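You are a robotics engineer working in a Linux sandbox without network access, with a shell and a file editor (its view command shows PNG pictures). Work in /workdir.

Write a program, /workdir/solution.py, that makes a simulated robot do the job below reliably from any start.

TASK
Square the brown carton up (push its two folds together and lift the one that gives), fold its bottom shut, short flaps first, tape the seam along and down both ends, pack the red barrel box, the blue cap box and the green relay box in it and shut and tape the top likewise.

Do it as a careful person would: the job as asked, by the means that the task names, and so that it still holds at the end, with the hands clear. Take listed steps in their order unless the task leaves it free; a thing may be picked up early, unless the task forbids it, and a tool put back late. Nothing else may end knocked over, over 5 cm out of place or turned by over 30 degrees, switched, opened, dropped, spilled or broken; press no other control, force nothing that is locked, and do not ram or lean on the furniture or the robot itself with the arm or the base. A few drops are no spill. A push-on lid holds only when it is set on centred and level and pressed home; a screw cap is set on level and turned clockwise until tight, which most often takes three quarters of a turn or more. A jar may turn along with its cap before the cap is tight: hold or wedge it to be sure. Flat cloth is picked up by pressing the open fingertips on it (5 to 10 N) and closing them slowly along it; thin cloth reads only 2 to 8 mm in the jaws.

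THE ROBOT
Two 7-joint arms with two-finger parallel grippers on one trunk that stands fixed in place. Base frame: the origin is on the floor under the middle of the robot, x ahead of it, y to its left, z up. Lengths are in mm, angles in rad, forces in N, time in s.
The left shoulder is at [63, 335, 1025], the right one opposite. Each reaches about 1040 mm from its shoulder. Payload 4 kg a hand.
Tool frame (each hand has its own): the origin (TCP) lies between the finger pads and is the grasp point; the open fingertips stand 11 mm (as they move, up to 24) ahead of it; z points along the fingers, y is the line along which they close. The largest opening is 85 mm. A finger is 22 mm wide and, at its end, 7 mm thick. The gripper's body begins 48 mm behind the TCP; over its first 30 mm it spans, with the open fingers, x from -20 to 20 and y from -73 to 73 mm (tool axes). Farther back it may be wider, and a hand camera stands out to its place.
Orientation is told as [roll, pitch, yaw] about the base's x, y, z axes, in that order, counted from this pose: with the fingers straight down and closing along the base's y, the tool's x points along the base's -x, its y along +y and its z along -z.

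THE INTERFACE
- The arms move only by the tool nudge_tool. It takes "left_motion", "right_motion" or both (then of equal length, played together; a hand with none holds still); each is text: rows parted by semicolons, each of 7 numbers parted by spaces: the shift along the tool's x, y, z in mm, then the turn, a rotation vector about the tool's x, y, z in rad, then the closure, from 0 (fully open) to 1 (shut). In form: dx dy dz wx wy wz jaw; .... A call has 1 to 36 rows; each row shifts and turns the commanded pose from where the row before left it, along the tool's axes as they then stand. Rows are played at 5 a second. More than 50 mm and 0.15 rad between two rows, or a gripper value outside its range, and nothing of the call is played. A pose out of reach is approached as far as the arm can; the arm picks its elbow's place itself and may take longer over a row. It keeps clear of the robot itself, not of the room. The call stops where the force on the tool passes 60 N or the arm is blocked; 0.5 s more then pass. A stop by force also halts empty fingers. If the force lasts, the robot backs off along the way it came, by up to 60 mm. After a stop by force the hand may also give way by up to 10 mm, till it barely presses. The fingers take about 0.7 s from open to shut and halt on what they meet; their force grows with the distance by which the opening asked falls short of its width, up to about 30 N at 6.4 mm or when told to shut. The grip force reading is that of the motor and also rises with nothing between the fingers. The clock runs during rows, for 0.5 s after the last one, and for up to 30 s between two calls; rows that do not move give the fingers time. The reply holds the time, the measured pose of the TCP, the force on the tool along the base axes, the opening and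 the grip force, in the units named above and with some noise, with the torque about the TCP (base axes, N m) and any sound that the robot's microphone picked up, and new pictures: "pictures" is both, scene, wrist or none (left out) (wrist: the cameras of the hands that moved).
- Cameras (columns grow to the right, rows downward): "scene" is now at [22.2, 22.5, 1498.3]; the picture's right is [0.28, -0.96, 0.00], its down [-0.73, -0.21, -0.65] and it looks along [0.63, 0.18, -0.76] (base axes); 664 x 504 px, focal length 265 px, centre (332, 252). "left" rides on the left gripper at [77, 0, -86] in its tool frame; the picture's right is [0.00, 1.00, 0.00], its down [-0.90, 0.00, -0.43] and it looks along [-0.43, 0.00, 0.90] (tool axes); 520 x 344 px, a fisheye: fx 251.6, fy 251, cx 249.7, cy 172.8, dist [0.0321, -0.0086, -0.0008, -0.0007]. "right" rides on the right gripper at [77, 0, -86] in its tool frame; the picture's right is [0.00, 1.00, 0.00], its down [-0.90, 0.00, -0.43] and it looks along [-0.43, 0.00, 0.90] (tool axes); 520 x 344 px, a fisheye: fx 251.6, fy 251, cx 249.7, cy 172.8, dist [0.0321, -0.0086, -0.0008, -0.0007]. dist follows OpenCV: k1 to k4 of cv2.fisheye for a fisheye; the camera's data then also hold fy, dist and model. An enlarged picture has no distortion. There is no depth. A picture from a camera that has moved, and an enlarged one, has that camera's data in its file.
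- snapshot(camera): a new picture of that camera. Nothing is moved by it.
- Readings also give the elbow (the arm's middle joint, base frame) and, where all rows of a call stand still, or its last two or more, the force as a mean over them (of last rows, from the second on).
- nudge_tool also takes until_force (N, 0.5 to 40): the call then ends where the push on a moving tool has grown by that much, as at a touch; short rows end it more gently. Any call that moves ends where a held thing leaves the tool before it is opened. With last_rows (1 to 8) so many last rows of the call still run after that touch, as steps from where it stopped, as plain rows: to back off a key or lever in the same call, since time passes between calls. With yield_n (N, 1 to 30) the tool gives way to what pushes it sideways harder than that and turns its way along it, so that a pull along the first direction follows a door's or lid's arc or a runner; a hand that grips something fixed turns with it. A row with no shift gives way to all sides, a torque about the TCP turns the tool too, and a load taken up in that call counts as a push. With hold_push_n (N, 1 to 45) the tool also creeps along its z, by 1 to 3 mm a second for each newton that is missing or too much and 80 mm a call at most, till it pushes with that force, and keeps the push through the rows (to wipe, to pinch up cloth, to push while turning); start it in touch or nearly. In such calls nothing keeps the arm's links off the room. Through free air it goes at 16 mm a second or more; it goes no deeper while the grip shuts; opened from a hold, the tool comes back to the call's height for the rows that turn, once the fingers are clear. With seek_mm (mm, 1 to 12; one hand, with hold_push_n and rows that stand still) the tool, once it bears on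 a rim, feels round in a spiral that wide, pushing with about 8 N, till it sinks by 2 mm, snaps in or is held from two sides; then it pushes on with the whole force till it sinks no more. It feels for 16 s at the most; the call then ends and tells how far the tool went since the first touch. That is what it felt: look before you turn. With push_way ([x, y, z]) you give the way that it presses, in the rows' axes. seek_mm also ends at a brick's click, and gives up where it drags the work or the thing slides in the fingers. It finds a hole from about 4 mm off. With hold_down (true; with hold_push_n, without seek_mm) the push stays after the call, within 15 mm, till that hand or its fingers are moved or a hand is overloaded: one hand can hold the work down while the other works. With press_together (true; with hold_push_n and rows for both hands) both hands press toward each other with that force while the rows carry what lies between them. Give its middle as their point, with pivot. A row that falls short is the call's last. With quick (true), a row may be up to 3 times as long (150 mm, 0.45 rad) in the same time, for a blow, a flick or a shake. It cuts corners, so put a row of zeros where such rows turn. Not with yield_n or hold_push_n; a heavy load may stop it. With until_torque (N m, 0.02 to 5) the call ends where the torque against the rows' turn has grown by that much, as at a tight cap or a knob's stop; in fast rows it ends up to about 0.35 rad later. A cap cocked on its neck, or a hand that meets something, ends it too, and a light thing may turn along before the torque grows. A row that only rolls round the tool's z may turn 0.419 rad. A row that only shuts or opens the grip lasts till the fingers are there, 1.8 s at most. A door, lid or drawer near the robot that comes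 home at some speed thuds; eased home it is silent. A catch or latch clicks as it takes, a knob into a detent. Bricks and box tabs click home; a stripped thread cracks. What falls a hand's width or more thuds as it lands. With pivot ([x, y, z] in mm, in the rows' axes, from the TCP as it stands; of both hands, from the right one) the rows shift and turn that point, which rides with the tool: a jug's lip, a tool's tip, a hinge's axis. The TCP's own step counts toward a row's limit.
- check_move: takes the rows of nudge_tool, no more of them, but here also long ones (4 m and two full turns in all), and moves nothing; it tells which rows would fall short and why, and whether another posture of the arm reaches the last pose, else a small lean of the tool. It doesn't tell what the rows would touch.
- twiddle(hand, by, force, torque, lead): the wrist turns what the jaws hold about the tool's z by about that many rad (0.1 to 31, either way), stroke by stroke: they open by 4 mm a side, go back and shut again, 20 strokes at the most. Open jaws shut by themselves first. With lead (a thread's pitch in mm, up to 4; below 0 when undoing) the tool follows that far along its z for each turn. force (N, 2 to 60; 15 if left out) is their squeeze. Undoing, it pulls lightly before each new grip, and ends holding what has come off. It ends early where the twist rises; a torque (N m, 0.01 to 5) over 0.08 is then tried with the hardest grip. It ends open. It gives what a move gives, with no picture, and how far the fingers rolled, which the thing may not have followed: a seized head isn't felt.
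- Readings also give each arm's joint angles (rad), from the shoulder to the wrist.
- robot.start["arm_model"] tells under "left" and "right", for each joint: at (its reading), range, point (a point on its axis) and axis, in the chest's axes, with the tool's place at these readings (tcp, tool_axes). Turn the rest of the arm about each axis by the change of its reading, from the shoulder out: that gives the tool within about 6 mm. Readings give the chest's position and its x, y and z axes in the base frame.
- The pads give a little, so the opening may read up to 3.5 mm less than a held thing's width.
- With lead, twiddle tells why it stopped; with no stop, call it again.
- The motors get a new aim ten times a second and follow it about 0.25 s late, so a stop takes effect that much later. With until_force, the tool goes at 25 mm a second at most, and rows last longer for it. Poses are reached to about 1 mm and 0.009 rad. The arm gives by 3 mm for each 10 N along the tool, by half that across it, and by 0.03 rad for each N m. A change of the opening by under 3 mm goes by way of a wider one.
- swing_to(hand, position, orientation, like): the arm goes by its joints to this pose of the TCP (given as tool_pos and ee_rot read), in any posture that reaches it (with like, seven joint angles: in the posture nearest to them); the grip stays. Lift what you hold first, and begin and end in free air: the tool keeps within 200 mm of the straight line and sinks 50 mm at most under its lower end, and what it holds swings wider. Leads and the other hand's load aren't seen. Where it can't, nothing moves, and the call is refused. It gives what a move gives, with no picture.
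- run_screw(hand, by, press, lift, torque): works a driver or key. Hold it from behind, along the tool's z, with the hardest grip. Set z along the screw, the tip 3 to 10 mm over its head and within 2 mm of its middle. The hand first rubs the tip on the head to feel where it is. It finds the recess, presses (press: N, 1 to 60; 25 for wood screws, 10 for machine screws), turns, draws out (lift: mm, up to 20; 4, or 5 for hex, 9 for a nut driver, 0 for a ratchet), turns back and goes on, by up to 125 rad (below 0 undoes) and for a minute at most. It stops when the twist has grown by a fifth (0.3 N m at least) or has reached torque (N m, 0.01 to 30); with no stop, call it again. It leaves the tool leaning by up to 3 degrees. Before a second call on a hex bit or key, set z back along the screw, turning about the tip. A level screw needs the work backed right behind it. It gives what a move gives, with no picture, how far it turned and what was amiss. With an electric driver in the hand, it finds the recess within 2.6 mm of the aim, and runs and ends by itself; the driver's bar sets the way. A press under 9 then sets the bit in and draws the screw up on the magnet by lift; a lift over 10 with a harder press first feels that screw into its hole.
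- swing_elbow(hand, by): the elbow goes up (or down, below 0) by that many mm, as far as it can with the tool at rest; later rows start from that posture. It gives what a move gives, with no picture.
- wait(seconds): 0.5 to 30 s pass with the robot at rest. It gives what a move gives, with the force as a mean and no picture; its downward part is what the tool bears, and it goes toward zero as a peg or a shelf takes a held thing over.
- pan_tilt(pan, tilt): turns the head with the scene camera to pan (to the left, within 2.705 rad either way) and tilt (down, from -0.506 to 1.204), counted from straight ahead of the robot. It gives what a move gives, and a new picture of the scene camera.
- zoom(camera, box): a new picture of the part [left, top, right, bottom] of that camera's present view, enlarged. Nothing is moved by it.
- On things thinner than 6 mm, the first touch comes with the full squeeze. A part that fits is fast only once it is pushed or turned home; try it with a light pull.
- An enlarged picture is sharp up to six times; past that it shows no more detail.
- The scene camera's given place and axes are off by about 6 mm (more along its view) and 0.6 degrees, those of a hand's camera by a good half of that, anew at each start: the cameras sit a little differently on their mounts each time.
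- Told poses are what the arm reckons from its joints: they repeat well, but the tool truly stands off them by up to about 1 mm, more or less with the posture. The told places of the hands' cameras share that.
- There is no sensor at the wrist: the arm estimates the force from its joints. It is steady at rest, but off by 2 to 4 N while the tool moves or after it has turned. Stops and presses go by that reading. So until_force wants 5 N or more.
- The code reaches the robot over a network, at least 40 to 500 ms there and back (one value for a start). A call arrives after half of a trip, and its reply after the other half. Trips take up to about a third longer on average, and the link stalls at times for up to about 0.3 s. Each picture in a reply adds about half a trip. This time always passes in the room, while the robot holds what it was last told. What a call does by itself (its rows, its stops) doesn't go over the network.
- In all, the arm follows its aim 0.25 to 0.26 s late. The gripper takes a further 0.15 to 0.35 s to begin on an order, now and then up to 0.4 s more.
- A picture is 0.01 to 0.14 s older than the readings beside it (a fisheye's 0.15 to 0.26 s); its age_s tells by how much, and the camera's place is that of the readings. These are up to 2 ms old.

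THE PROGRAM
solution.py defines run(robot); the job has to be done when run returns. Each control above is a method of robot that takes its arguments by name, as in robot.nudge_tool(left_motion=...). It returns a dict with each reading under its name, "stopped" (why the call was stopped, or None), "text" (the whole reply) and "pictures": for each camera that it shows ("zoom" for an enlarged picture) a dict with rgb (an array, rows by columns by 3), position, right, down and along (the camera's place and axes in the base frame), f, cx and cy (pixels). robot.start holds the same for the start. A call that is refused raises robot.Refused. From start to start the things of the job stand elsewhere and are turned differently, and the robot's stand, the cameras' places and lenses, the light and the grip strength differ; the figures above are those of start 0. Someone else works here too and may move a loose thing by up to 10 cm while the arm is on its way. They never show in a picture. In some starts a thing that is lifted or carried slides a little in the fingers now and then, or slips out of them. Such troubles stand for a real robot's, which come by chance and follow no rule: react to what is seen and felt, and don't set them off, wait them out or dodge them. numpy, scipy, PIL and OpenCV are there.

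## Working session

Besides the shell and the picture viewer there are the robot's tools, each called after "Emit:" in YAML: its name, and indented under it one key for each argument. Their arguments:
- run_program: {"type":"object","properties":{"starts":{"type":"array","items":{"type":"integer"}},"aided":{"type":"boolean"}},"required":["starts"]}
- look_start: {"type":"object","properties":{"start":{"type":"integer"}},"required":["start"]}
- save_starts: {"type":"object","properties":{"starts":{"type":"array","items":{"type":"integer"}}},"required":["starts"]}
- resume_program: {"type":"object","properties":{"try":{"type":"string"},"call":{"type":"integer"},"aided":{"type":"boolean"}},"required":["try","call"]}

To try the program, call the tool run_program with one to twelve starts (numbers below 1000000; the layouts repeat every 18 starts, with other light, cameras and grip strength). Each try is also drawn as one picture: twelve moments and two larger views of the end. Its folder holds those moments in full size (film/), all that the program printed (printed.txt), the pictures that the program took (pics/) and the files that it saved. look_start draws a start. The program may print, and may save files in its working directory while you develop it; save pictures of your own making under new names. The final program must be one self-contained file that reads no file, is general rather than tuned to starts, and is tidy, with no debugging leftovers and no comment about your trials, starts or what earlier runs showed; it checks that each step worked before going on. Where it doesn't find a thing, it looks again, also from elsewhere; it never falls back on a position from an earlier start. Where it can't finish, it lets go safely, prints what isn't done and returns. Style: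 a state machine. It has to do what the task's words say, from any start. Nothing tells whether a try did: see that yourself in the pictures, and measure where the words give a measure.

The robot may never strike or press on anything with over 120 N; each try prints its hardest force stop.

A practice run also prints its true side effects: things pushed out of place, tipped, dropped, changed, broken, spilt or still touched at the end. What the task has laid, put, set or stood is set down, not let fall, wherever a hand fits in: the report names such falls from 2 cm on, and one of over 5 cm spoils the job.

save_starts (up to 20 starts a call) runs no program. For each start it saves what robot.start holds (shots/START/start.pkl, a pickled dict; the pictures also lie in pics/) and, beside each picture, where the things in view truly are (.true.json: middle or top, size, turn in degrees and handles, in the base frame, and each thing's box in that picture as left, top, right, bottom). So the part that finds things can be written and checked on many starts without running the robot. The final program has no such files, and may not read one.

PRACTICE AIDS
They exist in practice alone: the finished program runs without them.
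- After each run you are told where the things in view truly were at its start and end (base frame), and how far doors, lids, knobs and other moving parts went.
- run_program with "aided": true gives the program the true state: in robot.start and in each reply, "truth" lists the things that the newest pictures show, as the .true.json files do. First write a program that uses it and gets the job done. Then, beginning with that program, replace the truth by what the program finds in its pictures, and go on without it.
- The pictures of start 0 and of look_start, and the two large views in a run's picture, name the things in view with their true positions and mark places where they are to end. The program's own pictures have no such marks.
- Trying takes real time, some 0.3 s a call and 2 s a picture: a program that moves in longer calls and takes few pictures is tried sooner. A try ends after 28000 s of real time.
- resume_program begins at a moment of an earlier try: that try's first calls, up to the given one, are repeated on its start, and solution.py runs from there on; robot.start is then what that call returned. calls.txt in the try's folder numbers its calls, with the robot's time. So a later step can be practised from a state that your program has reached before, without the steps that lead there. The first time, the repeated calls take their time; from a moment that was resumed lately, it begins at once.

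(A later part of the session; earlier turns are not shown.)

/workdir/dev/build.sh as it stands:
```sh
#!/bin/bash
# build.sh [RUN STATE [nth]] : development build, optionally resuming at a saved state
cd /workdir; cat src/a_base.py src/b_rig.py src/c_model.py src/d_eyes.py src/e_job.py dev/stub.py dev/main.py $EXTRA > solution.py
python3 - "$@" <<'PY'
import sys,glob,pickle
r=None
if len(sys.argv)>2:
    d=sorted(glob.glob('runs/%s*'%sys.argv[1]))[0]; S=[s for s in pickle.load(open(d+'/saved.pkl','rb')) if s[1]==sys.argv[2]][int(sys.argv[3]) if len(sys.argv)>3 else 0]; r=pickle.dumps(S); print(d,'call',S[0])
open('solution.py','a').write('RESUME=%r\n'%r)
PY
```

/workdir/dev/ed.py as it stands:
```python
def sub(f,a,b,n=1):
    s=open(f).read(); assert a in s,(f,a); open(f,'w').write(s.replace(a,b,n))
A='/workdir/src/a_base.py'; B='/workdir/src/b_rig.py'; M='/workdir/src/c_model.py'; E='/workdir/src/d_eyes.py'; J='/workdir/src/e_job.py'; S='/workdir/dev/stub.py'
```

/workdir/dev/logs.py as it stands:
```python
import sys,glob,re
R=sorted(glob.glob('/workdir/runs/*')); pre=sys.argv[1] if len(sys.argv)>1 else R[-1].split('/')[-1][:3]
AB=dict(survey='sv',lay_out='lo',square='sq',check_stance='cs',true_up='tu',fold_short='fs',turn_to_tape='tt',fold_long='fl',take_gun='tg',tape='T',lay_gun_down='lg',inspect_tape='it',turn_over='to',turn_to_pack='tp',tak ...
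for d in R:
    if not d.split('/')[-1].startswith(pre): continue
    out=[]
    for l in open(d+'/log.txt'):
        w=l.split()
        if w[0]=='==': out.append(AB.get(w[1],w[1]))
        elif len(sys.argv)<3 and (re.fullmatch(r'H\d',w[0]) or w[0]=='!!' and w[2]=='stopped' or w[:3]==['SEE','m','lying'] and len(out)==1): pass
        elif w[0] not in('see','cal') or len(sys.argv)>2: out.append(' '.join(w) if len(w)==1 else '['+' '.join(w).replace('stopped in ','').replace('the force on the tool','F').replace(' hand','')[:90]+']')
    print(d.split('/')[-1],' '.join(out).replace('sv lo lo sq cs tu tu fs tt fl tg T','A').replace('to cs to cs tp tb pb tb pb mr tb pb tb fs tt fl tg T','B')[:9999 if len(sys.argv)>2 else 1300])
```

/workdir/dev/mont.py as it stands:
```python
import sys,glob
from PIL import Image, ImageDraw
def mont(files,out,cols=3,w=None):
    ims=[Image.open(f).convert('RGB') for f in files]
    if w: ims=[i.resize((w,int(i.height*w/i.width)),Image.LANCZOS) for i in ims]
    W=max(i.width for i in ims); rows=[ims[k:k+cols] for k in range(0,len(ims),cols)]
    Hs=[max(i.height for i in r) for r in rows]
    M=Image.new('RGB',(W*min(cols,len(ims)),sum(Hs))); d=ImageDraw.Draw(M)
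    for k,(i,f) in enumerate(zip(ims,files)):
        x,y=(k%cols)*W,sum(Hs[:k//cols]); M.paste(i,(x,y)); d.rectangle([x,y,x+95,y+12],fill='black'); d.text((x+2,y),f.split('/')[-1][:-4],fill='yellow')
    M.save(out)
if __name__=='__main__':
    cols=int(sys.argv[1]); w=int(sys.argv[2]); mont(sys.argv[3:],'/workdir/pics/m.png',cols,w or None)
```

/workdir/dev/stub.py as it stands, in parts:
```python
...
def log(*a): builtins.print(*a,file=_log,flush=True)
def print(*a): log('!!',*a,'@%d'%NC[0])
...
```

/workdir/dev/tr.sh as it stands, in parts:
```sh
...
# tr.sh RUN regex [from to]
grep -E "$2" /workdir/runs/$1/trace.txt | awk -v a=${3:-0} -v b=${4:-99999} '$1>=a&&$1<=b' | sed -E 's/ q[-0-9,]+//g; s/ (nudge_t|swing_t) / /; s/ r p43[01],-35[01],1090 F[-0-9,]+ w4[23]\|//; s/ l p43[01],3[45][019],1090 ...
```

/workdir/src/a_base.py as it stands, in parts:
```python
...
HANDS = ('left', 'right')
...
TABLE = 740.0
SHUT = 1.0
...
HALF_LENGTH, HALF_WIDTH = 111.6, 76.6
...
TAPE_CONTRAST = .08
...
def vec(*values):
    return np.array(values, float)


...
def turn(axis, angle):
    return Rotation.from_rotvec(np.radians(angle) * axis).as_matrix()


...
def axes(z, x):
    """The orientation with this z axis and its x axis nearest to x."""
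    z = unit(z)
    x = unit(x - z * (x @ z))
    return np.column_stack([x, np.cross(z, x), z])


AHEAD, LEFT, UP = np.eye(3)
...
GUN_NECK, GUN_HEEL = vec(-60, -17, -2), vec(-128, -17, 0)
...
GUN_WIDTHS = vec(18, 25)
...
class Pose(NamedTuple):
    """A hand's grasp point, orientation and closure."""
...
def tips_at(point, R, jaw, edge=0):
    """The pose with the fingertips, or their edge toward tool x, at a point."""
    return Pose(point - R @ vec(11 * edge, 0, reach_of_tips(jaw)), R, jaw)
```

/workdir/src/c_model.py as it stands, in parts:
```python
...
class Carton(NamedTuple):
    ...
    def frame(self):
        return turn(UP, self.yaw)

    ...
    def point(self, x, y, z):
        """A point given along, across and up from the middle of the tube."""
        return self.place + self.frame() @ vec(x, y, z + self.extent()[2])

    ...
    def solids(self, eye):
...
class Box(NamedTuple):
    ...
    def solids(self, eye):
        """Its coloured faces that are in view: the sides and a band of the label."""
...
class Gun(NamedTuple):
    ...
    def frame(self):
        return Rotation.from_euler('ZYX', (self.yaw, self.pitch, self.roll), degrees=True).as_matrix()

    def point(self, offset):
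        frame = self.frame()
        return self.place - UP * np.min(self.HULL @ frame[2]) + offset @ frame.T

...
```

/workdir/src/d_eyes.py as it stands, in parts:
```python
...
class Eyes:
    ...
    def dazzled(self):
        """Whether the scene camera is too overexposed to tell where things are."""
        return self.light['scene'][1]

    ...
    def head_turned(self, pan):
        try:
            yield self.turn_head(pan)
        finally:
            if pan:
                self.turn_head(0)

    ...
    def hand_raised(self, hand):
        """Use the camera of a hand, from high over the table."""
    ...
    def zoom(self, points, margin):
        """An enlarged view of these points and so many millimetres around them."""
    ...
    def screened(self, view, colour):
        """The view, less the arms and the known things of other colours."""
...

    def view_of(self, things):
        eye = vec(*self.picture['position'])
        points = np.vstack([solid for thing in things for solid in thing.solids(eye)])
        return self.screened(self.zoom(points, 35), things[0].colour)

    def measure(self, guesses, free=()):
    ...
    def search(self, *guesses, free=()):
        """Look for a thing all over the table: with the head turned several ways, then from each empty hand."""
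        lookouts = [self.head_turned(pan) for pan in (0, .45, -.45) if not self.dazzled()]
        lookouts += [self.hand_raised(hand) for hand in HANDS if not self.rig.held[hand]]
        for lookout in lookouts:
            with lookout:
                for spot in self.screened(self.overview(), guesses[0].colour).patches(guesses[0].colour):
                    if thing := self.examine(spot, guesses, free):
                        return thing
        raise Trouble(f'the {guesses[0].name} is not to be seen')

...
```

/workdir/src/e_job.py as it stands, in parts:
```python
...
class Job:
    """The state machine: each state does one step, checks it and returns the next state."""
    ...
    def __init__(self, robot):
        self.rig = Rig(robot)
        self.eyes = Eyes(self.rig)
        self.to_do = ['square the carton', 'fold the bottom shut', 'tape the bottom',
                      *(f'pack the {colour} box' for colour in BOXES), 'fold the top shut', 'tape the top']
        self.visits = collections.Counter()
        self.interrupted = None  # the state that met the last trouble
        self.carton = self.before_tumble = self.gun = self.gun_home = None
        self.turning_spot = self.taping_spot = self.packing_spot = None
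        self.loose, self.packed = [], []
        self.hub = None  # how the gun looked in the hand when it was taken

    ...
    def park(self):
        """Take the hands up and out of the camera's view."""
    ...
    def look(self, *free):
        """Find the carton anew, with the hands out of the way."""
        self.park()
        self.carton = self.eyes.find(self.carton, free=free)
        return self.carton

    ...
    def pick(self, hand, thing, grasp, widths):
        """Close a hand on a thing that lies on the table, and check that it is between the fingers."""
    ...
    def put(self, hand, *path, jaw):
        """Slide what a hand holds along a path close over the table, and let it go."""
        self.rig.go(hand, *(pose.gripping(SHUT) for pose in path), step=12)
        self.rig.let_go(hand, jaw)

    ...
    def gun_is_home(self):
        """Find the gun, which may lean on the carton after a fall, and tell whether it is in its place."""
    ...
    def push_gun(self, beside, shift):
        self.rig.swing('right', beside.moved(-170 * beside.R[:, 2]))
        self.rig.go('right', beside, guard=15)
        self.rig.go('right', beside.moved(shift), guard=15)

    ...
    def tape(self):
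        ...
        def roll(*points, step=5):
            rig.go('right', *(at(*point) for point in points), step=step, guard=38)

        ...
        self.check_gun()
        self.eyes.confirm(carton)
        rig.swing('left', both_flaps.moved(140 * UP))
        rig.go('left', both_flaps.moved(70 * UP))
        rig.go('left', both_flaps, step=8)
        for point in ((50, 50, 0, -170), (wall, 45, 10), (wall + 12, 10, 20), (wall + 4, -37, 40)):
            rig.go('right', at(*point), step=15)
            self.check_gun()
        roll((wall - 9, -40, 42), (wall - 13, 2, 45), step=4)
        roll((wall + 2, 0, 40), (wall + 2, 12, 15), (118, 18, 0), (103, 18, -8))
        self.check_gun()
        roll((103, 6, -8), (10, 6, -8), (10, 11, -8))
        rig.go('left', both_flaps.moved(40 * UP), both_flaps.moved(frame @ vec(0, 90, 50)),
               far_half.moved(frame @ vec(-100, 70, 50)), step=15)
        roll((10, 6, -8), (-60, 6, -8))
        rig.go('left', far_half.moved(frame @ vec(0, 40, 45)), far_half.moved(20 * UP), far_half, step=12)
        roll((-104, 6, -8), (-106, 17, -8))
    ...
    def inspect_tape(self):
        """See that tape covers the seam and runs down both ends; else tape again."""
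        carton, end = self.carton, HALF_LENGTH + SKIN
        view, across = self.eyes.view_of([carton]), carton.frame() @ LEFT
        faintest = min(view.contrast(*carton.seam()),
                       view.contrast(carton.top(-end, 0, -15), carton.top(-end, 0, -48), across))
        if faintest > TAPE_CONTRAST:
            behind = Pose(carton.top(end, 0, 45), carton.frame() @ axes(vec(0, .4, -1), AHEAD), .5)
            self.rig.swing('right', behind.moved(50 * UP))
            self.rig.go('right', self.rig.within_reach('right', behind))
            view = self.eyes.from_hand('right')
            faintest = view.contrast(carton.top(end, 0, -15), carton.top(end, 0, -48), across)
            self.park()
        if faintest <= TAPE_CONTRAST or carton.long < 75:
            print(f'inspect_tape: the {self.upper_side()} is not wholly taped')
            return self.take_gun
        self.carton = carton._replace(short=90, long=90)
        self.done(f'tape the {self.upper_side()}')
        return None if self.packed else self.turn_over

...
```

Emit:
resume_program:
  try: "088_start2016"
  call: 101
  aided: true

```text
start 2016: the program ran to its end; ended at 2177 s after 1051 calls; force stops 0; side effects: none; picture: runs/089_start2016/film.png
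truly, at the start (base frame, mm): brown carton middle [595.0, 85.0, 742.0], turned -90.0 degrees; red barrel box middle [557.0, 268.0, 755.0], turned 126.0 degrees; brown carton inside top [553.0, 85.0, 818.0], turned -90.0 degrees; blue cap box middle [609.0, 408.0, 758.0], turned -42.0 degrees; green relay box middle [746.0, 320.0, 756.0], turned -67.0 degrees; brown carton back bottom flap middle [509.0, -65.0, 751.0], turned to 0.0 degrees (shut 90.0, open 0.0); brown carton back wall middle [595.0, -65.0, 751.0], turned to 178.0 degrees (shut 90.0, open 0.0); brown carton front bottom flap middle [509.0, 85.0, 742.0], turned to 0.0 degrees (shut 90.0, open 0.0); brown carton left bottom flap middle [513.0, 120.0, 748.0], turned to 0.0 degrees (shut 90.0, open 0.0); brown carton back top flap middle [681.0, -65.0, 751.0], turned to 0.0 degrees (shut 90.0, open 0.0); brown carton left wall middle [595.0, 120.0, 748.0], turned to 2.0 degrees (shut 90.0, open 0.0); brown carton front top flap middle [681.0, 85.0, 742.0], turned to 0.0 degrees (shut 90.0, open 0.0); brown carton left top flap middle [677.0, 120.0, 748.0], turned to 0.0 degrees (shut 90.0, open 0.0); red tape gun middle [609.0, -331.0, 769.0], turned 10.0 degrees
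truly, at the end (base frame, mm): brown carton middle [508.0, 20.0, 864.0], turned -176.0 degrees; red barrel box middle [557.0, 268.0, 755.0], turned 126.0 degrees; brown carton inside top [514.0, -57.0, 906.0], turned -176.0 degrees; blue cap box middle [609.0, 408.0, 758.0], turned -42.0 degrees; green relay box middle [746.0, 320.0, 756.0], turned -67.0 degrees; brown carton back bottom flap middle [512.0, -96.0, 913.0], turned to 88.8 degrees (shut 90.0, open 0.0); brown carton back wall middle [515.0, -134.0, 864.0], turned to 91.8 degrees (shut 90.0, open 0.0); brown carton right bottom flap middle [438.0, -63.0, 907.0], turned to 92.5 degrees (shut 90.0, open 0.0); brown carton right wall middle [400.0, -65.0, 864.0], turned to 88.2 degrees (shut 90.0, open 0.0); red tape gun middle [613.0, -342.0, 769.0], turned 11.0 degrees; brown carton front bottom flap middle [511.0, -18.0, 912.0], turned to 90.6 degrees (shut 90.0, open 0.0); brown carton left bottom flap middle [585.0, -50.0, 904.0], turned to 97.0 degrees (shut 90.0, open 0.0); brown carton back top flap middle [515.0, -134.0, 778.0], turned to 0.1 degrees (shut 90.0, open 0.0); brown carton right top flap middle [400.0, -65.0, 782.0], turned to 0.0 degrees (shut 90.0, open 0.0); brown carton left wall middle [623.0, -49.0, 864.0], turned to 88.2 degrees (shut 90.0, open 0.0); wide-bore barrel middle [600.0, -560.0, 752.0], turned -90.0 degrees
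truly, parts that move: brown carton back bottom flap turns from 90 (shut) to 0 (open) degrees: 0 at the start, -0.3 to 90.3 on the way, 88.8 at the end; brown carton back wall turns from 90 (shut) to 0 (open) degrees: 178 at the start, 45 to 178 on the way, 91.8 at the end; brown carton front bottom flap turns from 90 (shut) to 0 (open) degrees: 0 at the start, 0 to 90.6 on the way, 90.6 at the end; brown carton left bottom flap turns from 90 (shut) to 0 (open) degrees: 0 at the start, -0.1 to 160.7 on the way, 97 at the end; brown carton back top flap turns from 90 (shut) to 0 (open) degrees: 0 at the start, -1.1 to 3.2 on the way, 0.1 at the end; brown carton left wall turns from 90 (shut) to 0 (open) degrees: 2 at the start, 2 to 135 on the way, 88.2 at the end; brown carton front top flap turns from 90 (shut) to 0 (open) degrees: 0 at the start, -1.7 to 2.4 on the way, 1.2 at the end; brown carton left top flap turns from 90 (shut) to 0 (open) degrees: 0 at the start, 0 to 0 on the way, 0 at the end
```

```bash
cd /workdir && python3 dev/logs.py 089 v | cut -c1-5500
```

```text
089_start2016 sq [see mL lying 522,39,90,86,0,0 m0.04 e5,-2,0] cs [SEE mL invert 527,33,100,27,0,0 m0.21 e3,-3,0] tu [SEE mL invert 527,33,100,27,0,0 m0.21 e3,-3,0] tu [see mL invert 515,35,91,1,0,0 m0.05 e3,-3,0] fs [see mL invert 515,34,91,2,0,0 m0.05 e3,-4,0] [see mL invert 516,24,92,2,92,0 m0.04 e3,-2,1] tt [see mL invert 516,25,92,2,92,0 m0.04 e3,-2,1] fl [see mL invert 517,-59,3,0,92,1 m0.09 e3,-5,0] [see mL invert 519,-67,3,0,92,108 m0.08 e4,-5,0] tg [see mL invert 519,-67,2,0,92,131 m0.07 e4,-5,-1] tg [see mL invert 512,-60,3,1,92,156 m0.07 e4,-5,0] [SEE mL orange 616,-337,11,-3,-1 m0.16 e7,-6,1] [SEE mL orange 617,-340,11,0,0 m0.18 e8,-9,1] [INHAND red tape -6,1,0 tilt 90 @321 take_gun:11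 w22] T H2 H3 H2 H2 H3 H3 H2 lg fg [see mL invert 512,-60,3,1,92,162 m0.06 e3,-4,0] [SEE mL orange 619,-348,12,-4,0 m0.16 e7,-6,1] [SEE mL orange 620,-351,11,0,0 m0.17 e8,-9,0] it C0.05 C0.38 [!! inspect_tape: the bottom is not wholly taped @390] tg [see mL invert 512,-61,3,1,92,180 m0.06 e4,-5,0] [SEE mL orange 619,-348,12,-3,0 m0.15 e7,-6,1] [SEE mL orange 620,-351,12,0,0 m0.16 e8,-9,1] [INHAND red tape -6,0,0 tilt 90 @421 take_gun:11 w22] T H2 H3 H2 H2 H3 H3 H2 lg fg [see mL invert 513,-60,3,1,92,181 m0.06 e4,-4,-1] [SEE mL orange 618,-345,13,-5,-1 m0.15 e6,-4,2] [SEE mL orange 620,-350,12,0,0 m0.16 e8,-9,1] it C0.40 C0.37 C0.01 [!! inspect_tape: the bottom is not wholly taped @495] tg [see mL invert 513,-60,3,1,92,182 m0.06 e4,-4,-1] [SEE mL orange 619,-346,13,-3,-1 m0.15 e7,-5,2] [SEE mL orange 620,-349,12,0,0 m0.17 e8,-8,1] [INHAND red tape -6,1,0 tilt 91 @526 take_gun:11 w22] T H6 H5 H5 H5 H6 H5 H4 lg fg [see mL invert 514,-61,4,1,92,176 m0.06 e4,-4,0] [SEE mL orange 617,-346,12,-4,-1 m0.15 e6,-5,1] [SEE mL orange 619,-349,11,0,0 m0.17 e8,-8,0] it C0.40 C0.41 C0.04 [!! inspect_tape: the bottom is not wholly taped @600] tg [see mL invert 515,-61,4,1,92,153 m0.06 e4,-5,0] [SEE mL orange 619,-346,12,-4,-1 m0.16 e8,-5,1] [SEE mL orange 619,-349,11,0,0 m0.17 e8,-8,0] [INHAND red tape -7,1,-2 tilt 91 @631 take_gun:11 w22] T H6 H6 H6 H6 H6 H6 H5 lg fg [see mL invert 515,-62,5,1,92,169 m0.05 e4,-4,0] [SEE mL orange 621,-346,12,-4,0 m0.15 e8,-6,1] [SEE mL orange 621,-349,12,0,0 m0.17 e8,-9,1] it C0.41 C0.40 C0.02 [!! inspect_tape: the bottom is not wholly taped @705] tg [see mL invert 515,-62,5,1,92,177 m0.05 e4,-4,0] [SEE mL orange 620,-347,13,-3,-1 m0.15 e7,-7,2] [SEE mL orange 621,-350,12,0,0 m0.16 e8,-10,1] [INHAND red tape -6,0,-1 tilt 91 @736 take_gun:11 w22] T H5 H5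 H5 H5 H5 H5 H4 lg fg [see mL invert 516,-63,5,1,92,182 m0.06 e4,-5,-1] [SEE mL orange 619,-345,12,-4,-1 m0.15 e6,-6,1] [SEE mL orange 621,-347,12,0,0 m0.17 e8,-8,1] it C0.41 C0.39 C0.00 [!! inspect_tape: the bottom is not wholly taped @810] tg [see mL invert 516,-63,5,1,92,173 m0.06 e4,-5,-1] [SEE mL orange 620,-345,12,-4,0 m0.15 e7,-6,1] [SEE mL orange 621,-348,12,0,0 m0.16 e8,-9,1] [INHAND red tape -6,1,-1 tilt 91 @841 take_gun:11 w22] T H5 H5 H5 H4 H5 H5 H5 lg fg [see mL invert 516,-63,7,1,92,182 m0.05 e4,-5,0] [SEE mL orange 620,-346,12,-4,-1 m0.15 e6,-5,1] [SEE mL orange 621,-350,12,0,0 m0.16 e7,-9,1] it C0.41 C0.38 C0.02 [!! inspect_tape: the bottom is not wholly taped @917] tg [see mL invert 517,-63,7,1,92,170 m0.06 e4,-5,0] [SEE mL orange 621,-348,13,-3,-1 m0.15 e7,-7,2] [SEE mL orange 622,-350,12,0,0 m0.17 e8,-9,1] [INHAND red tape -7,1,-1 tilt 91 @948 take_gun:11 w22] T H5 H5 H5 H5 H6 H5 H5 lg fg [see mL invert 518,-63,7,1,92,178 m0.06 e4,-4,-1] [SEE mL orange 619,-350,12,-2,-1 m0.15 e7,-8,1] [SEE mL orange 620,-351,12,0,0 m0.16 e8,-9,1] it C0.41 C0.37 C0.01 [!! inspect_tape: the bottom is not wholly taped @1024] tg [see mL invert 518,-63,7,1,92,180 m0.05 e4,-5,-1] tg [see mL invert 514,-60,3,1,92,158 m0.06 e3,-5,0] [SEE mL orange 619,-348,12,-3,-1 m0.15 e7,-6,1] [SEE mL orange 619,-350,12,0,0 m0.16 e7,-8,1] [INHAND red tape -7,1,0 tilt 90 @1078 take_gun:11 w22] T H4 H4 H4 H4 H4 H4 H4 lg fg [see mL invert 515,-61,4,1,92,182 m0.05 e4,-4,0] [SEE mL orange 620,-347,13,-4,-1 m0.15 e7,-5,2] [SEE mL orange 621,-351,12,0,0 m0.16 e8,-9,1] it C0.39 C0.42 C0.01 [!! inspect_tape: the bottom is not wholly taped @1152] [!! Not done: tape the bottom, pack the red box, pack the blue box, pack the green box, fol]
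```

```bash
cd /workdir && for r in 089_start2016 086_start2030 062_start200 062_start205; do echo $r; grep -E " tape:(1[6-9]|2[0-2])" runs/$r/trace.txt | grep -v zoom | sed -n '5,8p;13,16p' | sed -E 's/ q[-0-9,]+//g' | cut -c1-170; done
```

```text
089_start2016
327 nudge_t tape:20 t645 l p432,-65,934 F0,1,12 w61| r p604,-230,1152 F5,4,-3 w22| C506,20,864 y-177 t90 Lb=98  
329 nudge_t tape:20 t649 l p432,-65,934 F0,1,12 w61| r p703,-55,1138 F5,3,-2 w22| C506,20,864 y-177 t90 Lb=98  
331 nudge_t tape:20 t650 l p432,-65,934 F1,1,12 w61| r p745,-53,1089 F3,4,-1 w22| C506,20,864 y-177 t90 Lb=98  
333 nudge_t tape:20 t653 l p432,-65,934 F0,1,12 w61| r p788,-51,998 F4,4,-2 w22| C506,20,864 y-177 t90 Lb=98  
426 nudge_t tape:18 t830 l p432,-67,936 F-1,2,14 w61| r p571,-278,984 F6,2,2 w22| C506,21,864 y-177 t90 Lb=97  
427 nudge_t tape:20 t833 l p432,-67,936 F-1,1,14 w61| r p604,-230,1152 F6,3,-1 w22| C506,21,864 y-177 t90 Lb=97  
429 nudge_t tape:20 t837 l p432,-67,936 F-1,2,15 w61| r p703,-55,1139 F6,3,0 w22| C506,21,864 y-177 t90 Lb=97  
431 nudge_t tape:20 t839 l p432,-67,936 F-1,2,14 w60| r p745,-53,1088 F6,3,-1 w22| C506,21,864 y-177 t90 Lb=97  
086_start2030
186 nudge_t tape:20 t486 l p300,-123,934 F1,3,14 w61| r p521,-211,1152 F0,-5,-2 w22| C339,-21,864 y-154 t90  
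188 nudge_t tape:20 t490 l p300,-123,934 F0,2,14 w61| r p548,-12,1138 F-1,-5,-2 w22| C339,-21,864 y-154 t90  
190 nudge_t tape:20 t492 l p300,-123,934 F1,2,14 w61| r p586,6,1089 F0,-4,0 w22| C339,-21,864 y-154 t90  
192 nudge_t tape:20 t494 l p300,-123,934 F2,3,12 w61| r p625,24,998 F1,-4,-1 w22| C339,-21,864 y-154 t90  
520 nudge_t tape:18 t1345 l p298,-117,859 F2,4,18 w62| r p489,-278,984 F-2,-4,-2 w22| C344,-14,790 y23 t90  
521 nudge_t tape:20 t1348 l p298,-117,859 F2,3,17 w62| r p516,-212,1078 F-1,-5,-1 w22| C344,-14,790 y23 t90  
523 nudge_t tape:20 t1352 l p298,-117,859 F1,4,16 w62| r p549,-14,1064 F-1,-6,-3 w22| C344,-14,790 y23 t90  
525 nudge_t tape:20 t1354 l p298,-117,859 F2,4,17 w62| r p589,2,1015 F-1,-5,0 w22| C344,-14,790 y23 t90  
062_start200
179 nudge_t tape:20 t445 l p442,-51,933 F0,2,13 w62| r p612,-216,1152 F-1,0,-7 w22| C521,29,864 y-178 t90  
181 nudge_t tape:20 t449 l p442,-51,933 F0,2,12 w62| r p713,-42,1138 F-3,2,-5 w22| C521,29,864 y-178 t90  
183 nudge_t tape:20 t451 l p442,-51,933 F1,2,13 w62| r p755,-42,1089 F-1,1,-6 w22| C521,29,864 y-178 t90  
185 nudge_t tape:20 t454 l p442,-51,933 F0,1,12 w62| r p798,-39,999 F-1,1,-6 w22| C521,29,864 y-178 t90  
422 nudge_t tape:18 t1051 l p438,-43,859 F4,1,13 w61| r p572,-278,984 F0,0,-5 w22| C520,34,790 y-1 t90  
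423 nudge_t tape:20 t1053 l p438,-43,859 F4,1,13 w61| r p599,-219,1077 F1,-1,-6 w22| C520,34,790 y-1 t90  
425 nudge_t tape:20 t1058 l p438,-43,859 F4,1,13 w61| r p708,-51,1064 F0,-1,-6 w22| C520,34,790 y-1 t90  
427 nudge_t tape:20 t1060 l p438,-43,859 F4,1,13 w61| r p752,-52,1015 F1,1,-4 w22| C520,34,790 y-1 t90  
062_start205
182 nudge_t tape:20 t493 l p298,-121,934 F0,-2,13 w61| r p521,-204,1152 F-3,-2,-5 w22| C338,-16,864 y-154 t90 Rb=96  
184 nudge_t tape:20 t497 l p298,-121,934 F0,-1,13 w61| r p544,-4,1138 F-3,-2,-4 w22| C338,-16,864 y-154 t90  
186 nudge_t tape:20 t499 l p298,-121,934 F0,-1,12 w61| r p582,15,1089 F-3,-3,-6 w22| C338,-16,864 y-154 t90  
188 nudge_t tape:20 t502 l p298,-121,934 F0,-1,13 w61| r p619,33,998 F-2,-3,-6 w22| C338,-16,864 y-154 t90  
446 nudge_t tape:18 t1208 l p297,-114,859 F0,0,15 w62| r p492,-278,984 F0,-2,-5 w22| C345,-12,790 y22 t90  
447 nudge_t tape:20 t1210 l p297,-114,859 F0,0,16 w62| r p514,-213,1077 F-1,-2,-3 w22| C345,-12,790 y22 t90  
449 nudge_t tape:20 t1215 l p298,-114,859 F0,-1,16 w62| r p551,-15,1063 F-1,-3,-5 w22| C345,-12,790 y22 t90  
451 nudge_t tape:20 t1217 l p297,-114,859 F0,-1,16 w62| r p589,1,1014 F-2,-3,-4 w22| C345,-12,790 y22 t90  
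```

```bash
cd /workdir && cat > /tmp/t5.py <<'EOF'
import re,glob,numpy as np
for r in ['089_start2016','086_start2030']+[d.split('/')[-1] for d in sorted(glob.glob('runs/062*'))]:
    L=[l for l in open(f'runs/{r}/trace.txt') if ' tape:' in l]; out=[]
    for k,l in enumerate(L):
        if ' tape:22' in l and ' tape:22' not in L[k-1]:
            F=lambda l:np.array([[int(x) for x in f.split(',')] for f in re.findall(r' F([-0-9,]+)',l)]); C=lambda l:np.array([int(x) for x in (re.search(r' C([-0-9,]+)',l) or re.search('(.*)','0,0,0')).group(1).split(',')])
            d=F(l)-F(L[k-1]); out.append('r%d,%d,%d l%d C%d'%(*d[1],d[0][0],(C(L[k+2])-C(L[k-1]))[0]))
    print(r,' | '.join(out[:4]))
EOF
python3 /tmp/t5.py; ls runs/089_start2016/film | head -20; python3 dev/mont.py 4 340 $(ls runs/089_start2016/pics/*zoom.png | awk -F/ '{n=$NF+0; if (n==390||n==491||n==494||n==389||n==490||n==493||n==492) print}')
```

```text
089_start2016 r-6,-3,-3 l1 C0 | r-3,-2,-4 l0 C0 | r-6,-5,-2 l0 C0 | r-5,-3,-2 l0 C0
086_start2030 r6,6,-3 l-6 C0 | r11,8,-4 l-2 C0
062_start200 r6,-1,0 l-3 C0 | r7,-2,-2 l-1 C0
062_start201 r15,3,0 l-6 C0 | r12,6,-3 l-2 C-1
062_start204 r7,11,-2 l-4 C0 | r7,7,-2 l-5 C0
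062_start205 r8,6,3 l-4 C0 | r10,5,0 l-2 C-1
062_start206 r2,4,2 l-6 C0 | r8,1,-1 l-1 C0
062_start207 r5,-1,-2 l-1 C0 | r5,-4,0 l0 C0 | r6,-3,0 l-1 C0
062_start209 r0,-1,2 l-4 C1 | r1,4,0 l-3 C-1
062_start210 r12,2,0 l-7 C0 | r7,-1,2 l-1 C-1
062_start211 r8,3,0 l-6 C0 | r6,3,-1 l-2 C-1
062_start212 r11,6,0 l-6 C0 | r10,10,1 l-2 C0
062_start213 r6,3,-1 l-5 C0 | r11,2,-2 l-3 C-3
062_start214 r6,0,-7 l-5 C0 | r7,4,-8 l-1 C0
00_0s.png
01_238s.png
02_640s.png
03_981s.png
04_1173s.png
05_1367s.png
06_1570s.png
07_1729s.png
08_1858s.png
09_1942s.png
10_2115s.png
11_2177s.png
```

View /workdir/pics/m.png

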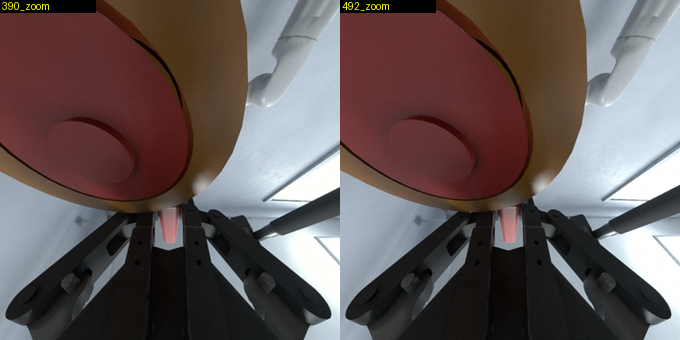

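```bash
cd /workdir && cat > /tmp/t5.py <<'EOF'
import re,glob,numpy as np
for r in ['089_start2016','086_start2030']+[d.split('/')[-1] for d in sorted(glob.glob('runs/062*')+glob.glob('runs/057*')+glob.glob('runs/06[5-9]*')+glob.glob('runs/07[0-2]*'))]:
    try: L=[l for l in open(f'runs/{r}/trace.txt') if ' tape:' in l]
    except: continue
    out=[]; ln=[int(re.search(r' tape:(\d+)',l).group(1)) for l in L]
    for k in range(4,len(L)-1):
        if ln[k-1]==ln[k-2]==ln[k-3]==ln[k-4]!=ln[k] and ln[k]<27: out.append('%d,%d'%(L[k].count('rip'),L[k+1].count('rip'))+'S'*L[k].count('snap'))
    print(r[:3]+r[9:],' '.join(out),' '.join(re.findall(r'C0(\.\d\d)',open(f'runs/{r}/log.txt').read())[:13]),end=' || ')
EOF
python3 /tmp/t5.py; grep -c . runs/074_start2019/calls.txt; sed -n '183,186p' runs/074_start2019/calls.txt | cut -c1-200
```

```text
0892016 1,0 1,0 1,0 0,0 1,0 1,0 1,0 1,0 .05 .38 .40 .37 .01 .40 .41 .04 .41 .40 .02 .41 .39 || 0862030 2,0 4,0SS .30 .38 .16 .00 .20 .02 .04 .20 .43 .14 || 057108 2,0 2,0 .53 .34 .13 .46 .46 .12 || 057109 2,0 2,0 .43 .18 .14 .30 .13 .13 || 057110 2,0 2,0 .39 .50 .15 .44 .60 .15 || 057111 2,0 2,0 .52 .28 .15 .32 .04 .42 .21 .13 || 057112 3,0 4,0SS .44 .27 .15 .36 .18 .12 || 057113 2,0 2,0 .43 .18 .14 .34 .11 .14 || 057115 2,0 2,0 .36 .25 .12 .23 .23 .18 || 057118 2,0 2,0 .58 .57 .16 .52 .54 .13 || 057119  .33 .01 || 057122 2,0 2,0 .25 .26 .15 .17 .31 .16 || 057123 2,0 2,0 .47 .19 .16 .38 .14 .13 || 057125 2,0 2,0 .48 .27 .15 .40 .19 .13 || 062200 2,0 3,0 .52 .31 .15 .43 .41 .13 || 062201 2,0 2,0 .46 .17 .12 .37 .13 .12 || 062204 2,0 2,0 .46 .20 .15 .37 .14 .12 || 062205 2,0 2,0 .28 .31 .15 .19 .32 .16 || 062206 2,0 2,0 .40 .19 .14 .32 .16 .14 || 062207 3,0 0,0 4,0SS .47 .26 .15 .12 .18 .01 .40 .20 .13 || 062209 2,0 2,0 .46 .23 .14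 .36 .23 .13 || 062210 2,0 3,0 .50 .34 .15 .44 .28 .13 || 062211 2,0 2,0 .43 .15 .14 .35 .14 .12 || 062212 2,1 2,0 .29 .41 .16 .17 .44 .16 || 062213 2,0 2,0 .49 .28 .15 .38 .19 .12 || 062214 2,0 3,0 .48 .22 .15 .39 .15 .14 || 0661022   || 0661034   || 0661045   || 0671034   || 0681022   || 0691045   || 0701022   || 0711045 2,0 .32 .14 .14 || 0721022   || 594
183 428.8 s nudge_tool
184 430.0 s nudge_tool
185 432.4 s nudge_tool
186 435.5 s nudge_tool
```

```bash
cd /workdir && cat > /tmp/e.py <<'EOF'
exec(open('/workdir/dev/ed.py').read())
sub(J,'''        self.hub = None  # how''','''        self.harder = 0  # how much deeper the roller is to press on the far end
        self.hub = None  # how''')
sub(J,"roll((wall - 9, -40, 42), (wall - 13, 2, 45), step=4)","roll((wall - 9 - self.harder, -40, 42), (wall - 13 - self.harder, 2, 45), step=4)")
sub(J,'''            self.park()
        if faintest <=''','''            self.park()
            self.harder = min(self.harder + 4 * (faintest <= TAPE_CONTRAST), 8)
        if faintest <=''')
sub(E,'''        lookouts = [self.head_turned(pan) for pan in (0, .45, -.45) if not self.dazzled()]
        lookouts += [self.hand_raised(hand) for hand in HANDS if not self.rig.held[hand]]
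''','''        hands = HANDS[::-1] if isinstance(guesses[0], Gun) else HANDS
        lookouts = [self.head_turned(pan) for pan in (0, .45, -.45) if not self.dazzled()]
        lookouts += [self.hand_raised(hand) for hand in hands if not self.rig.held[hand]]
''')
EOF
python3 /tmp/e.py; dev/build.sh 089 take_gun 1; head -3 runs/089_start2016/calls.txt
```

```text
runs/089_start2016 call 286
1 9.0 s swing_to
2 10.3 s nudge_tool
3 17.8 s swing_to
```

Emit:
resume_program:
  try: "089_start2016"
  call: 286
  aided: true

```text
start 2016: the program crashed; ended at 959 s after 214 calls; force stops 0; side effects: none; picture: runs/090_start2016/film.png
truly, at the start (base frame, mm): brown carton middle [595.0, 85.0, 742.0], turned -90.0 degrees; red barrel box middle [557.0, 268.0, 755.0], turned 126.0 degrees; brown carton inside top [553.0, 85.0, 818.0], turned -90.0 degrees; blue cap box middle [609.0, 408.0, 758.0], turned -42.0 degrees; green relay box middle [746.0, 320.0, 756.0], turned -67.0 degrees; brown carton back bottom flap middle [509.0, -65.0, 751.0], turned to 0.0 degrees (shut 90.0, open 0.0); brown carton back wall middle [595.0, -65.0, 751.0], turned to 178.0 degrees (shut 90.0, open 0.0); brown carton front bottom flap middle [509.0, 85.0, 742.0], turned to 0.0 degrees (shut 90.0, open 0.0); brown carton left bottom flap middle [513.0, 120.0, 748.0], turned to 0.0 degrees (shut 90.0, open 0.0); brown carton back top flap middle [681.0, -65.0, 751.0], turned to 0.0 degrees (shut 90.0, open 0.0); brown carton left wall middle [595.0, 120.0, 748.0], turned to 2.0 degrees (shut 90.0, open 0.0); brown carton front top flap middle [681.0, 85.0, 742.0], turned to 0.0 degrees (shut 90.0, open 0.0); brown carton left top flap middle [677.0, 120.0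, 748.0], turned to 0.0 degrees (shut 90.0, open 0.0); red tape gun middle [609.0, -331.0, 769.0], turned 10.0 degrees
truly, at the end (base frame, mm): brown carton middle [436.0, -59.0, 790.0], turned 90.0 degrees; red barrel box middle [557.0, 268.0, 755.0], turned 126.0 degrees; brown carton inside top [513.0, -59.0, 748.0], turned 90.0 degrees; blue cap box middle [609.0, 408.0, 758.0], turned -42.0 degrees; green relay box middle [746.0, 320.0, 756.0], turned -67.0 degrees; brown carton left top flap middle [513.0, -169.0, 872.0], turned to 0.0 degrees (shut 90.0, open 0.0); brown carton left wall middle [513.0, -169.0, 790.0], turned to 88.5 degrees (shut 90.0, open 0.0); brown carton front top flap middle [436.0, -59.0, 876.0], turned to -0.1 degrees (shut 90.0, open 0.0); brown carton right top flap middle [513.0, 54.0, 872.0], turned to 0.4 degrees (shut 90.0, open 0.0); red tape gun middle [619.0, -339.0, 769.0], turned 11.0 degrees; brown carton back top flap middle [590.0, -56.0, 876.0], turned to -0.1 degrees (shut 90.0, open 0.0); brown carton left bottom flap middle [512.0, -131.0, 749.0], turned to 94.5 degrees (shut 90.0, open 0.0); brown carton right wall middle [513.0, 54.0, 790.0], turned to 88.5 degrees (shut 90.0, open 0.0); wide-bore barrel middle [600.0, -560.0, 752.0], turned -90.0 degrees; brown carton back wall middle [589.0, -56.0, 790.0], turned to 91.5 degrees (shut 90.0, open 0.0)
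truly, parts that move: brown carton back bottom flap turns from 90 (shut) to 0 (open) degrees: 0 at the start, -0.3 to 90.4 on the way, 90.1 at the end; brown carton back wall turns from 90 (shut) to 0 (open) degrees: 178 at the start, 45 to 178 on the way, 91.5 at the end; brown carton front bottom flap turns from 90 (shut) to 0 (open) degrees: 0 at the start, 0 to 90.6 on the way, 90.4 at the end; brown carton left bottom flap turns from 90 (shut) to 0 (open) degrees: 0 at the start, -0.1 to 160.7 on the way, 94.5 at the end; brown carton back top flap turns from 90 (shut) to 0 (open) degrees: 0 at the start, -0.1 to 3.9 on the way, -0.1 at the end; brown carton left wall turns from 90 (shut) to 0 (open) degrees: 2 at the start, 2 to 135 on the way, 88.5 at the end; brown carton front top flap turns from 90 (shut) to 0 (open) degrees: 0 at the start, -2.3 to 1.2 on the way, -0.1 at the end; brown carton left top flap turns from 90 (shut) to 0 (open) degrees: 0 at the start, 0 to 0 on the way, 0 at the end
Traceback (most recent call last):
  File "solution.py", line 1651, in run
    job.run(state)
    ~~~~~~~^^^^^^^
  File "solution.py", line 922, in run
    state = state()
  File "solution.py", line 1638, in g
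    try: return f(job)
                ~^^^^^
  File "solution.py", line 1465, in take_box
    box = self.eyes.find(*self.loose[0].on_each_side())
  File "solution.py", line 784, in find
    return near or self.search(*guesses, free=free)
                   ~~~~~~~~~~~^^^^^^^^^^^^^^^^^^^^^
  File "solution.py", line 777, in search
    if thing := self.examine(spot, guesses, free):
                ~~~~~~~~~~~~^^^^^^^^^^^^^^^^^^^^^
  File "solution.py", line 764, in examine
    radius = 1.2 * np.linalg.norm(np.vstack(guesses[0].solids(spot)) - guesses[0].place, axis=1).max() + 20
                                  ~~~~~~~~~^^^^^^^^^^^^^^^^^^^^^^^^^
ValueError: need at least one array to concatenate
```

```bash
cd /workdir && python3 dev/logs.py 090 v | cut -c1-5000
```

```text
090_start2016 tg [see mL invert 513,-60,2,1,92,126 m0.07 e4,-5,-1] [see mR orange 608,-331,10,-1,1 m0.14 e] [see mR orange 609,-331,11,0,0 m0.14 e] T H4 H5 H5 H5 H5 H6 H4 lg fg [see mL invert 513,-64,5,1,92,157 m0.05 e3,-4,0] [see mR orange 618,-338,11,-1,1 m0.13 e] [see mR orange 618,-338,11,0,0 m0.13 e] it C0.35 C0.35 C0.13 to [see mL invert 513,-64,5,1,90,90 m0.05 e3,-5,0] cs [see b on end 513,39,0,0,0,0 m0.09 e0,2,0] [SEE b invert 579,40,1,1,90,90 m0.14 e66,3,-89] C0.00 C0.33 [see mL on end 515,39,0,10,0,0 m0.10 e2,2,0] to [see mL on end 516,39,0,10,0,0 m0.11 e3,2,0] cs [see b uprigh 513,39,0,0,0,0 m0.08 e0,1,0] [SEE b on end 448,37,-2,10,0,0 m0.24 e-65,-1,0] C0.00 C0.00 [see mL uprigh 517,37,-1,-2,0,0 m0.07 e3,-1,-1] tp [see mL uprigh 516,37,-1,-2,0,0 m0.07 e3,-1,-1] tb [see mL uprigh 517,-62,90,-1,0,0 m0.04 e4,-4,0]
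```

```bash
cd /workdir && cat > /tmp/e.py <<'EOF'
exec(open('/workdir/dev/ed.py').read())
sub(E,'''    def view_of(self, things):
        eye = vec(*self.picture['position'])
        points = np.vstack([solid for thing in things for solid in thing.solids(eye)])
        return self.screened(self.zoom(points, 35), things[0].colour)
''','''    def points_of(self, things):
        eye = vec(*self.picture['position'])
        return np.vstack([solid for thing in things for solid in thing.solids(eye)])

    def view_of(self, things):
        return self.screened(self.zoom(self.points_of(things), 35), things[0].colour)
''')
sub(E,"np.vstack(guesses[0].solids(spot))","self.points_of(guesses[:1])")
EOF
python3 /tmp/e.py; dev/build.sh 090 take_box
```

```text
runs/090_start2016 call 484
```

Emit:
resume_program:
  try: "090_start2016"
  call: 484
  aided: true

```text
start 2016: the program ran to its end; ended at 1611 s after 343 calls; force stops 0; side effects: none; picture: runs/091_start2016/film.png
truly, at the start (base frame, mm): brown carton middle [595.0, 85.0, 742.0], turned -90.0 degrees; red barrel box middle [557.0, 268.0, 755.0], turned 126.0 degrees; brown carton inside top [553.0, 85.0, 818.0], turned -90.0 degrees; blue cap box middle [609.0, 408.0, 758.0], turned -42.0 degrees; green relay box middle [746.0, 320.0, 756.0], turned -67.0 degrees; brown carton back bottom flap middle [509.0, -65.0, 751.0], turned to 0.0 degrees (shut 90.0, open 0.0); brown carton back wall middle [595.0, -65.0, 751.0], turned to 178.0 degrees (shut 90.0, open 0.0); brown carton front bottom flap middle [509.0, 85.0, 742.0], turned to 0.0 degrees (shut 90.0, open 0.0); brown carton left bottom flap middle [513.0, 120.0, 748.0], turned to 0.0 degrees (shut 90.0, open 0.0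); brown carton back top flap middle [681.0, -65.0, 751.0], turned to 0.0 degrees (shut 90.0, open 0.0); brown carton left wall middle [595.0, 120.0, 748.0], turned to 2.0 degrees (shut 90.0, open 0.0); brown carton front top flap middle [681.0, 85.0, 742.0], turned to 0.0 degrees (shut 90.0, open 0.0); brown carton left top flap middle [677.0, 120.0, 748.0], turned to 0.0 degrees (shut 90.0, open 0.0); red tape gun middle [609.0, -331.0, 769.0], turned 10.0 degrees
truly, at the end (base frame, mm): brown carton middle [516.0, 22.0, 790.0], turned 0.0 degrees; brown carton back top flap middle [519.0, -93.0, 838.0], turned to 90.2 degrees (shut 90.0, open 0.0); brown carton back wall middle [519.0, -131.0, 790.0], turned to 91.5 degrees (shut 90.0, open 0.0); red tape gun middle [618.0, -338.0, 769.0], turned 11.0 degrees; brown carton left top flap middle [444.0, -53.0, 834.0], turned to 90.0 degrees (shut 90.0, open 0.0); brown carton left wall middle [405.0, -54.0, 790.0], turned to 88.5 degrees (shut 90.0, open 0.0); brown carton right top flap middle [591.0, -55.0, 834.0], turned to 90.0 degrees (shut 90.0, open 0.0); brown carton front top flap middle [516.0, -16.0, 838.0], turned to 90.3 degrees (shut 90.0, open 0.0); wide-bore barrel middle [600.0, -560.0, 752.0], turned -90.0 degrees
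truly, parts that move: brown carton back bottom flap turns from 90 (shut) to 0 (open) degrees: 0 at the start, 0 to 90.4 on the way, 90 at the end; brown carton back wall turns from 90 (shut) to 0 (open) degrees: 178 at the start, 91.5 to 178 on the way, 91.5 at the end; brown carton front bottom flap turns from 90 (shut) to 0 (open) degrees: 0 at the start, 0 to 90.6 on the way, 90 at the end; brown carton left bottom flap turns from 90 (shut) to 0 (open) degrees: 0 at the start, 0 to 97.5 on the way, 89.7 at the end; brown carton back top flap turns from 90 (shut) to 0 (open) degrees: 0 at the start, -2 to 90.3 on the way, 90.2 at the end; brown carton left wall turns from 90 (shut) to 0 (open) degrees: 2 at the start, 2 to 88.5 on the way, 88.5 at the end; brown carton front top flap turns from 90 (shut) to 0 (open) degrees: 0 at the start, -3.5 to 90.3 on the way, 90.3 at the end; brown carton left top flap turns from 90 (shut) to 0 (open) degrees: 0 at the start, 0 to 126.2 on the way, 90 at the end
```

```bash
cd /workdir && python3 dev/logs.py 091 v | cut -c1-4000
```

```text
091_start2016 tb [see mL uprigh 516,-62,90,-1,0,0 m0.04 e4,-4,0] [see mL red 561,267,127,0 m0.03 e4,-1,1] [see m blue 606,406,-42,0 m0.12 e-3,-2,0] [see m green 742,319,-67,0 m0.06 e-4,-1,0] pb [see mR uprigh 509,-58,91,-1,0,0 m0.09 e-3,-1,1] tb [see mL uprigh 515,-62,90,-1,0,0 m0.06 e4,-5,0] [see mL blue 613,409,-42,0 m0.07 e4,1,0] [see m green 742,319,-67,0 m0.06 e-4,-1,0] pb [INHAND blue cap -6,1,11 tilt 0 @551 pack_box:5 w44] [see mR uprigh 508,-58,90,-1,0,0 m0.07 e-3,-1,0] mr [see mL uprigh 512,-61,90,-1,0,0 m0.07 e3,-5,0] tb [see mL uprigh 516,-61,91,-1,0,0 m0.09 e] [see mL green 751,321,-67,0 m0.06 e5,1,0] pb [see mR uprigh 510,-58,91,-1,0,0 m0.09 e-3,-1,1] tb [see mL uprigh 515,-61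,90,-1,0,0 m0.09 e] fs [see mL uprigh 515,-61,91,-1,0,0 m0.10 e] [see mL uprigh 515,-64,91,-1,78,-1 m0.04 e3,-3,1] tt [see mL uprigh 515,-63,91,-1,78,-1 m0.04 e3,-3,1] fl [see mL uprigh 519,-59,-1,-2,78,1 m0.06 e3,-4,-1] [see mL uprigh 518,-57,0,-2,78,73 m0.06 e4,-4,0] tg [see mL uprigh 518,-57,0,-2,78,83 m0.06 e4,-3,0] [see mR orange 618,-338,11,-1,1 m0.13 e] [see mR orange 618,-338,11,0,0 m0.13 e] T H3 H4 H4 H4 H4 H5 H3 lg fg [see mL uprigh 521,-58,0,-2,78,79 m0.05 e4,-3,0] [see mR orange 617,-337,11,-1,1 m0.12 e] [see mR orange 618,-338,11,0,0 m0.13 e] it C0.39 C0.37 C0.20
```

```bash
cd /workdir && sed -i 's/or carton.long < 75/or carton.long < 70/' src/e_job.py
cat > dev/x_free.py <<'EOF'

_it=Job.inspect_tape; CASES=[(-20,45),(10,30),(175,40),(-50,55)]
def take_gun(job):
    if not CASES: return None
    a,gap=CASES.pop(0); log('CASE',a,gap); LAST.update(state='x',job=job)
    c=job.look('shear','long'); job.gun_is_home(); gun=job.gun; away=-c.frame()@LEFT
    def pose(held,facing,lift=2):
        x,y,z=held.point(GUN_NECK); return Pose(vec(x,y,TABLE+34+lift),turn(UP,held.yaw)@axes(-UP,facing),.4)
    mid=gun._replace(place=c.place+290*away+vec(40,0,0))
    goal=gun._replace(yaw=c.yaw+a); n=c.place+(HALF_WIDTH+125)*away+c.frame()@vec(50 if a>90 else 0,0,0); goal=goal._replace(place=goal.place+(n-goal.point(GUN_NECK))*(1,1,0))
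    job.pick('right',gun,pose(gun,AHEAD,0),GUN_WIDTHS)
    job.put('right',*[pose(g,AHEAD) for g in [gun,*[mid._replace(yaw=y) for y in np.linspace(gun.yaw,goal.yaw,8)],goal]],jaw=.4); job.park()
    job.push_gun(tips_at(goal.point(GUN_NECK)+30*away,axes(-UP-.36*away,away),SHUT,edge=-1),-(125-gap+20)*away)
    job.gun=goal; log('PLACED')
    return job.fetch_gun
Job.take_gun=take_gun; Job.inspect_tape=lambda job:(job.visits.clear(),job.take_gun)[1]
EOF
EXTRA=dev/x_free.py dev/build.sh 086_start2030 take_gun
```

```text
runs/086_start2030 call 166
```

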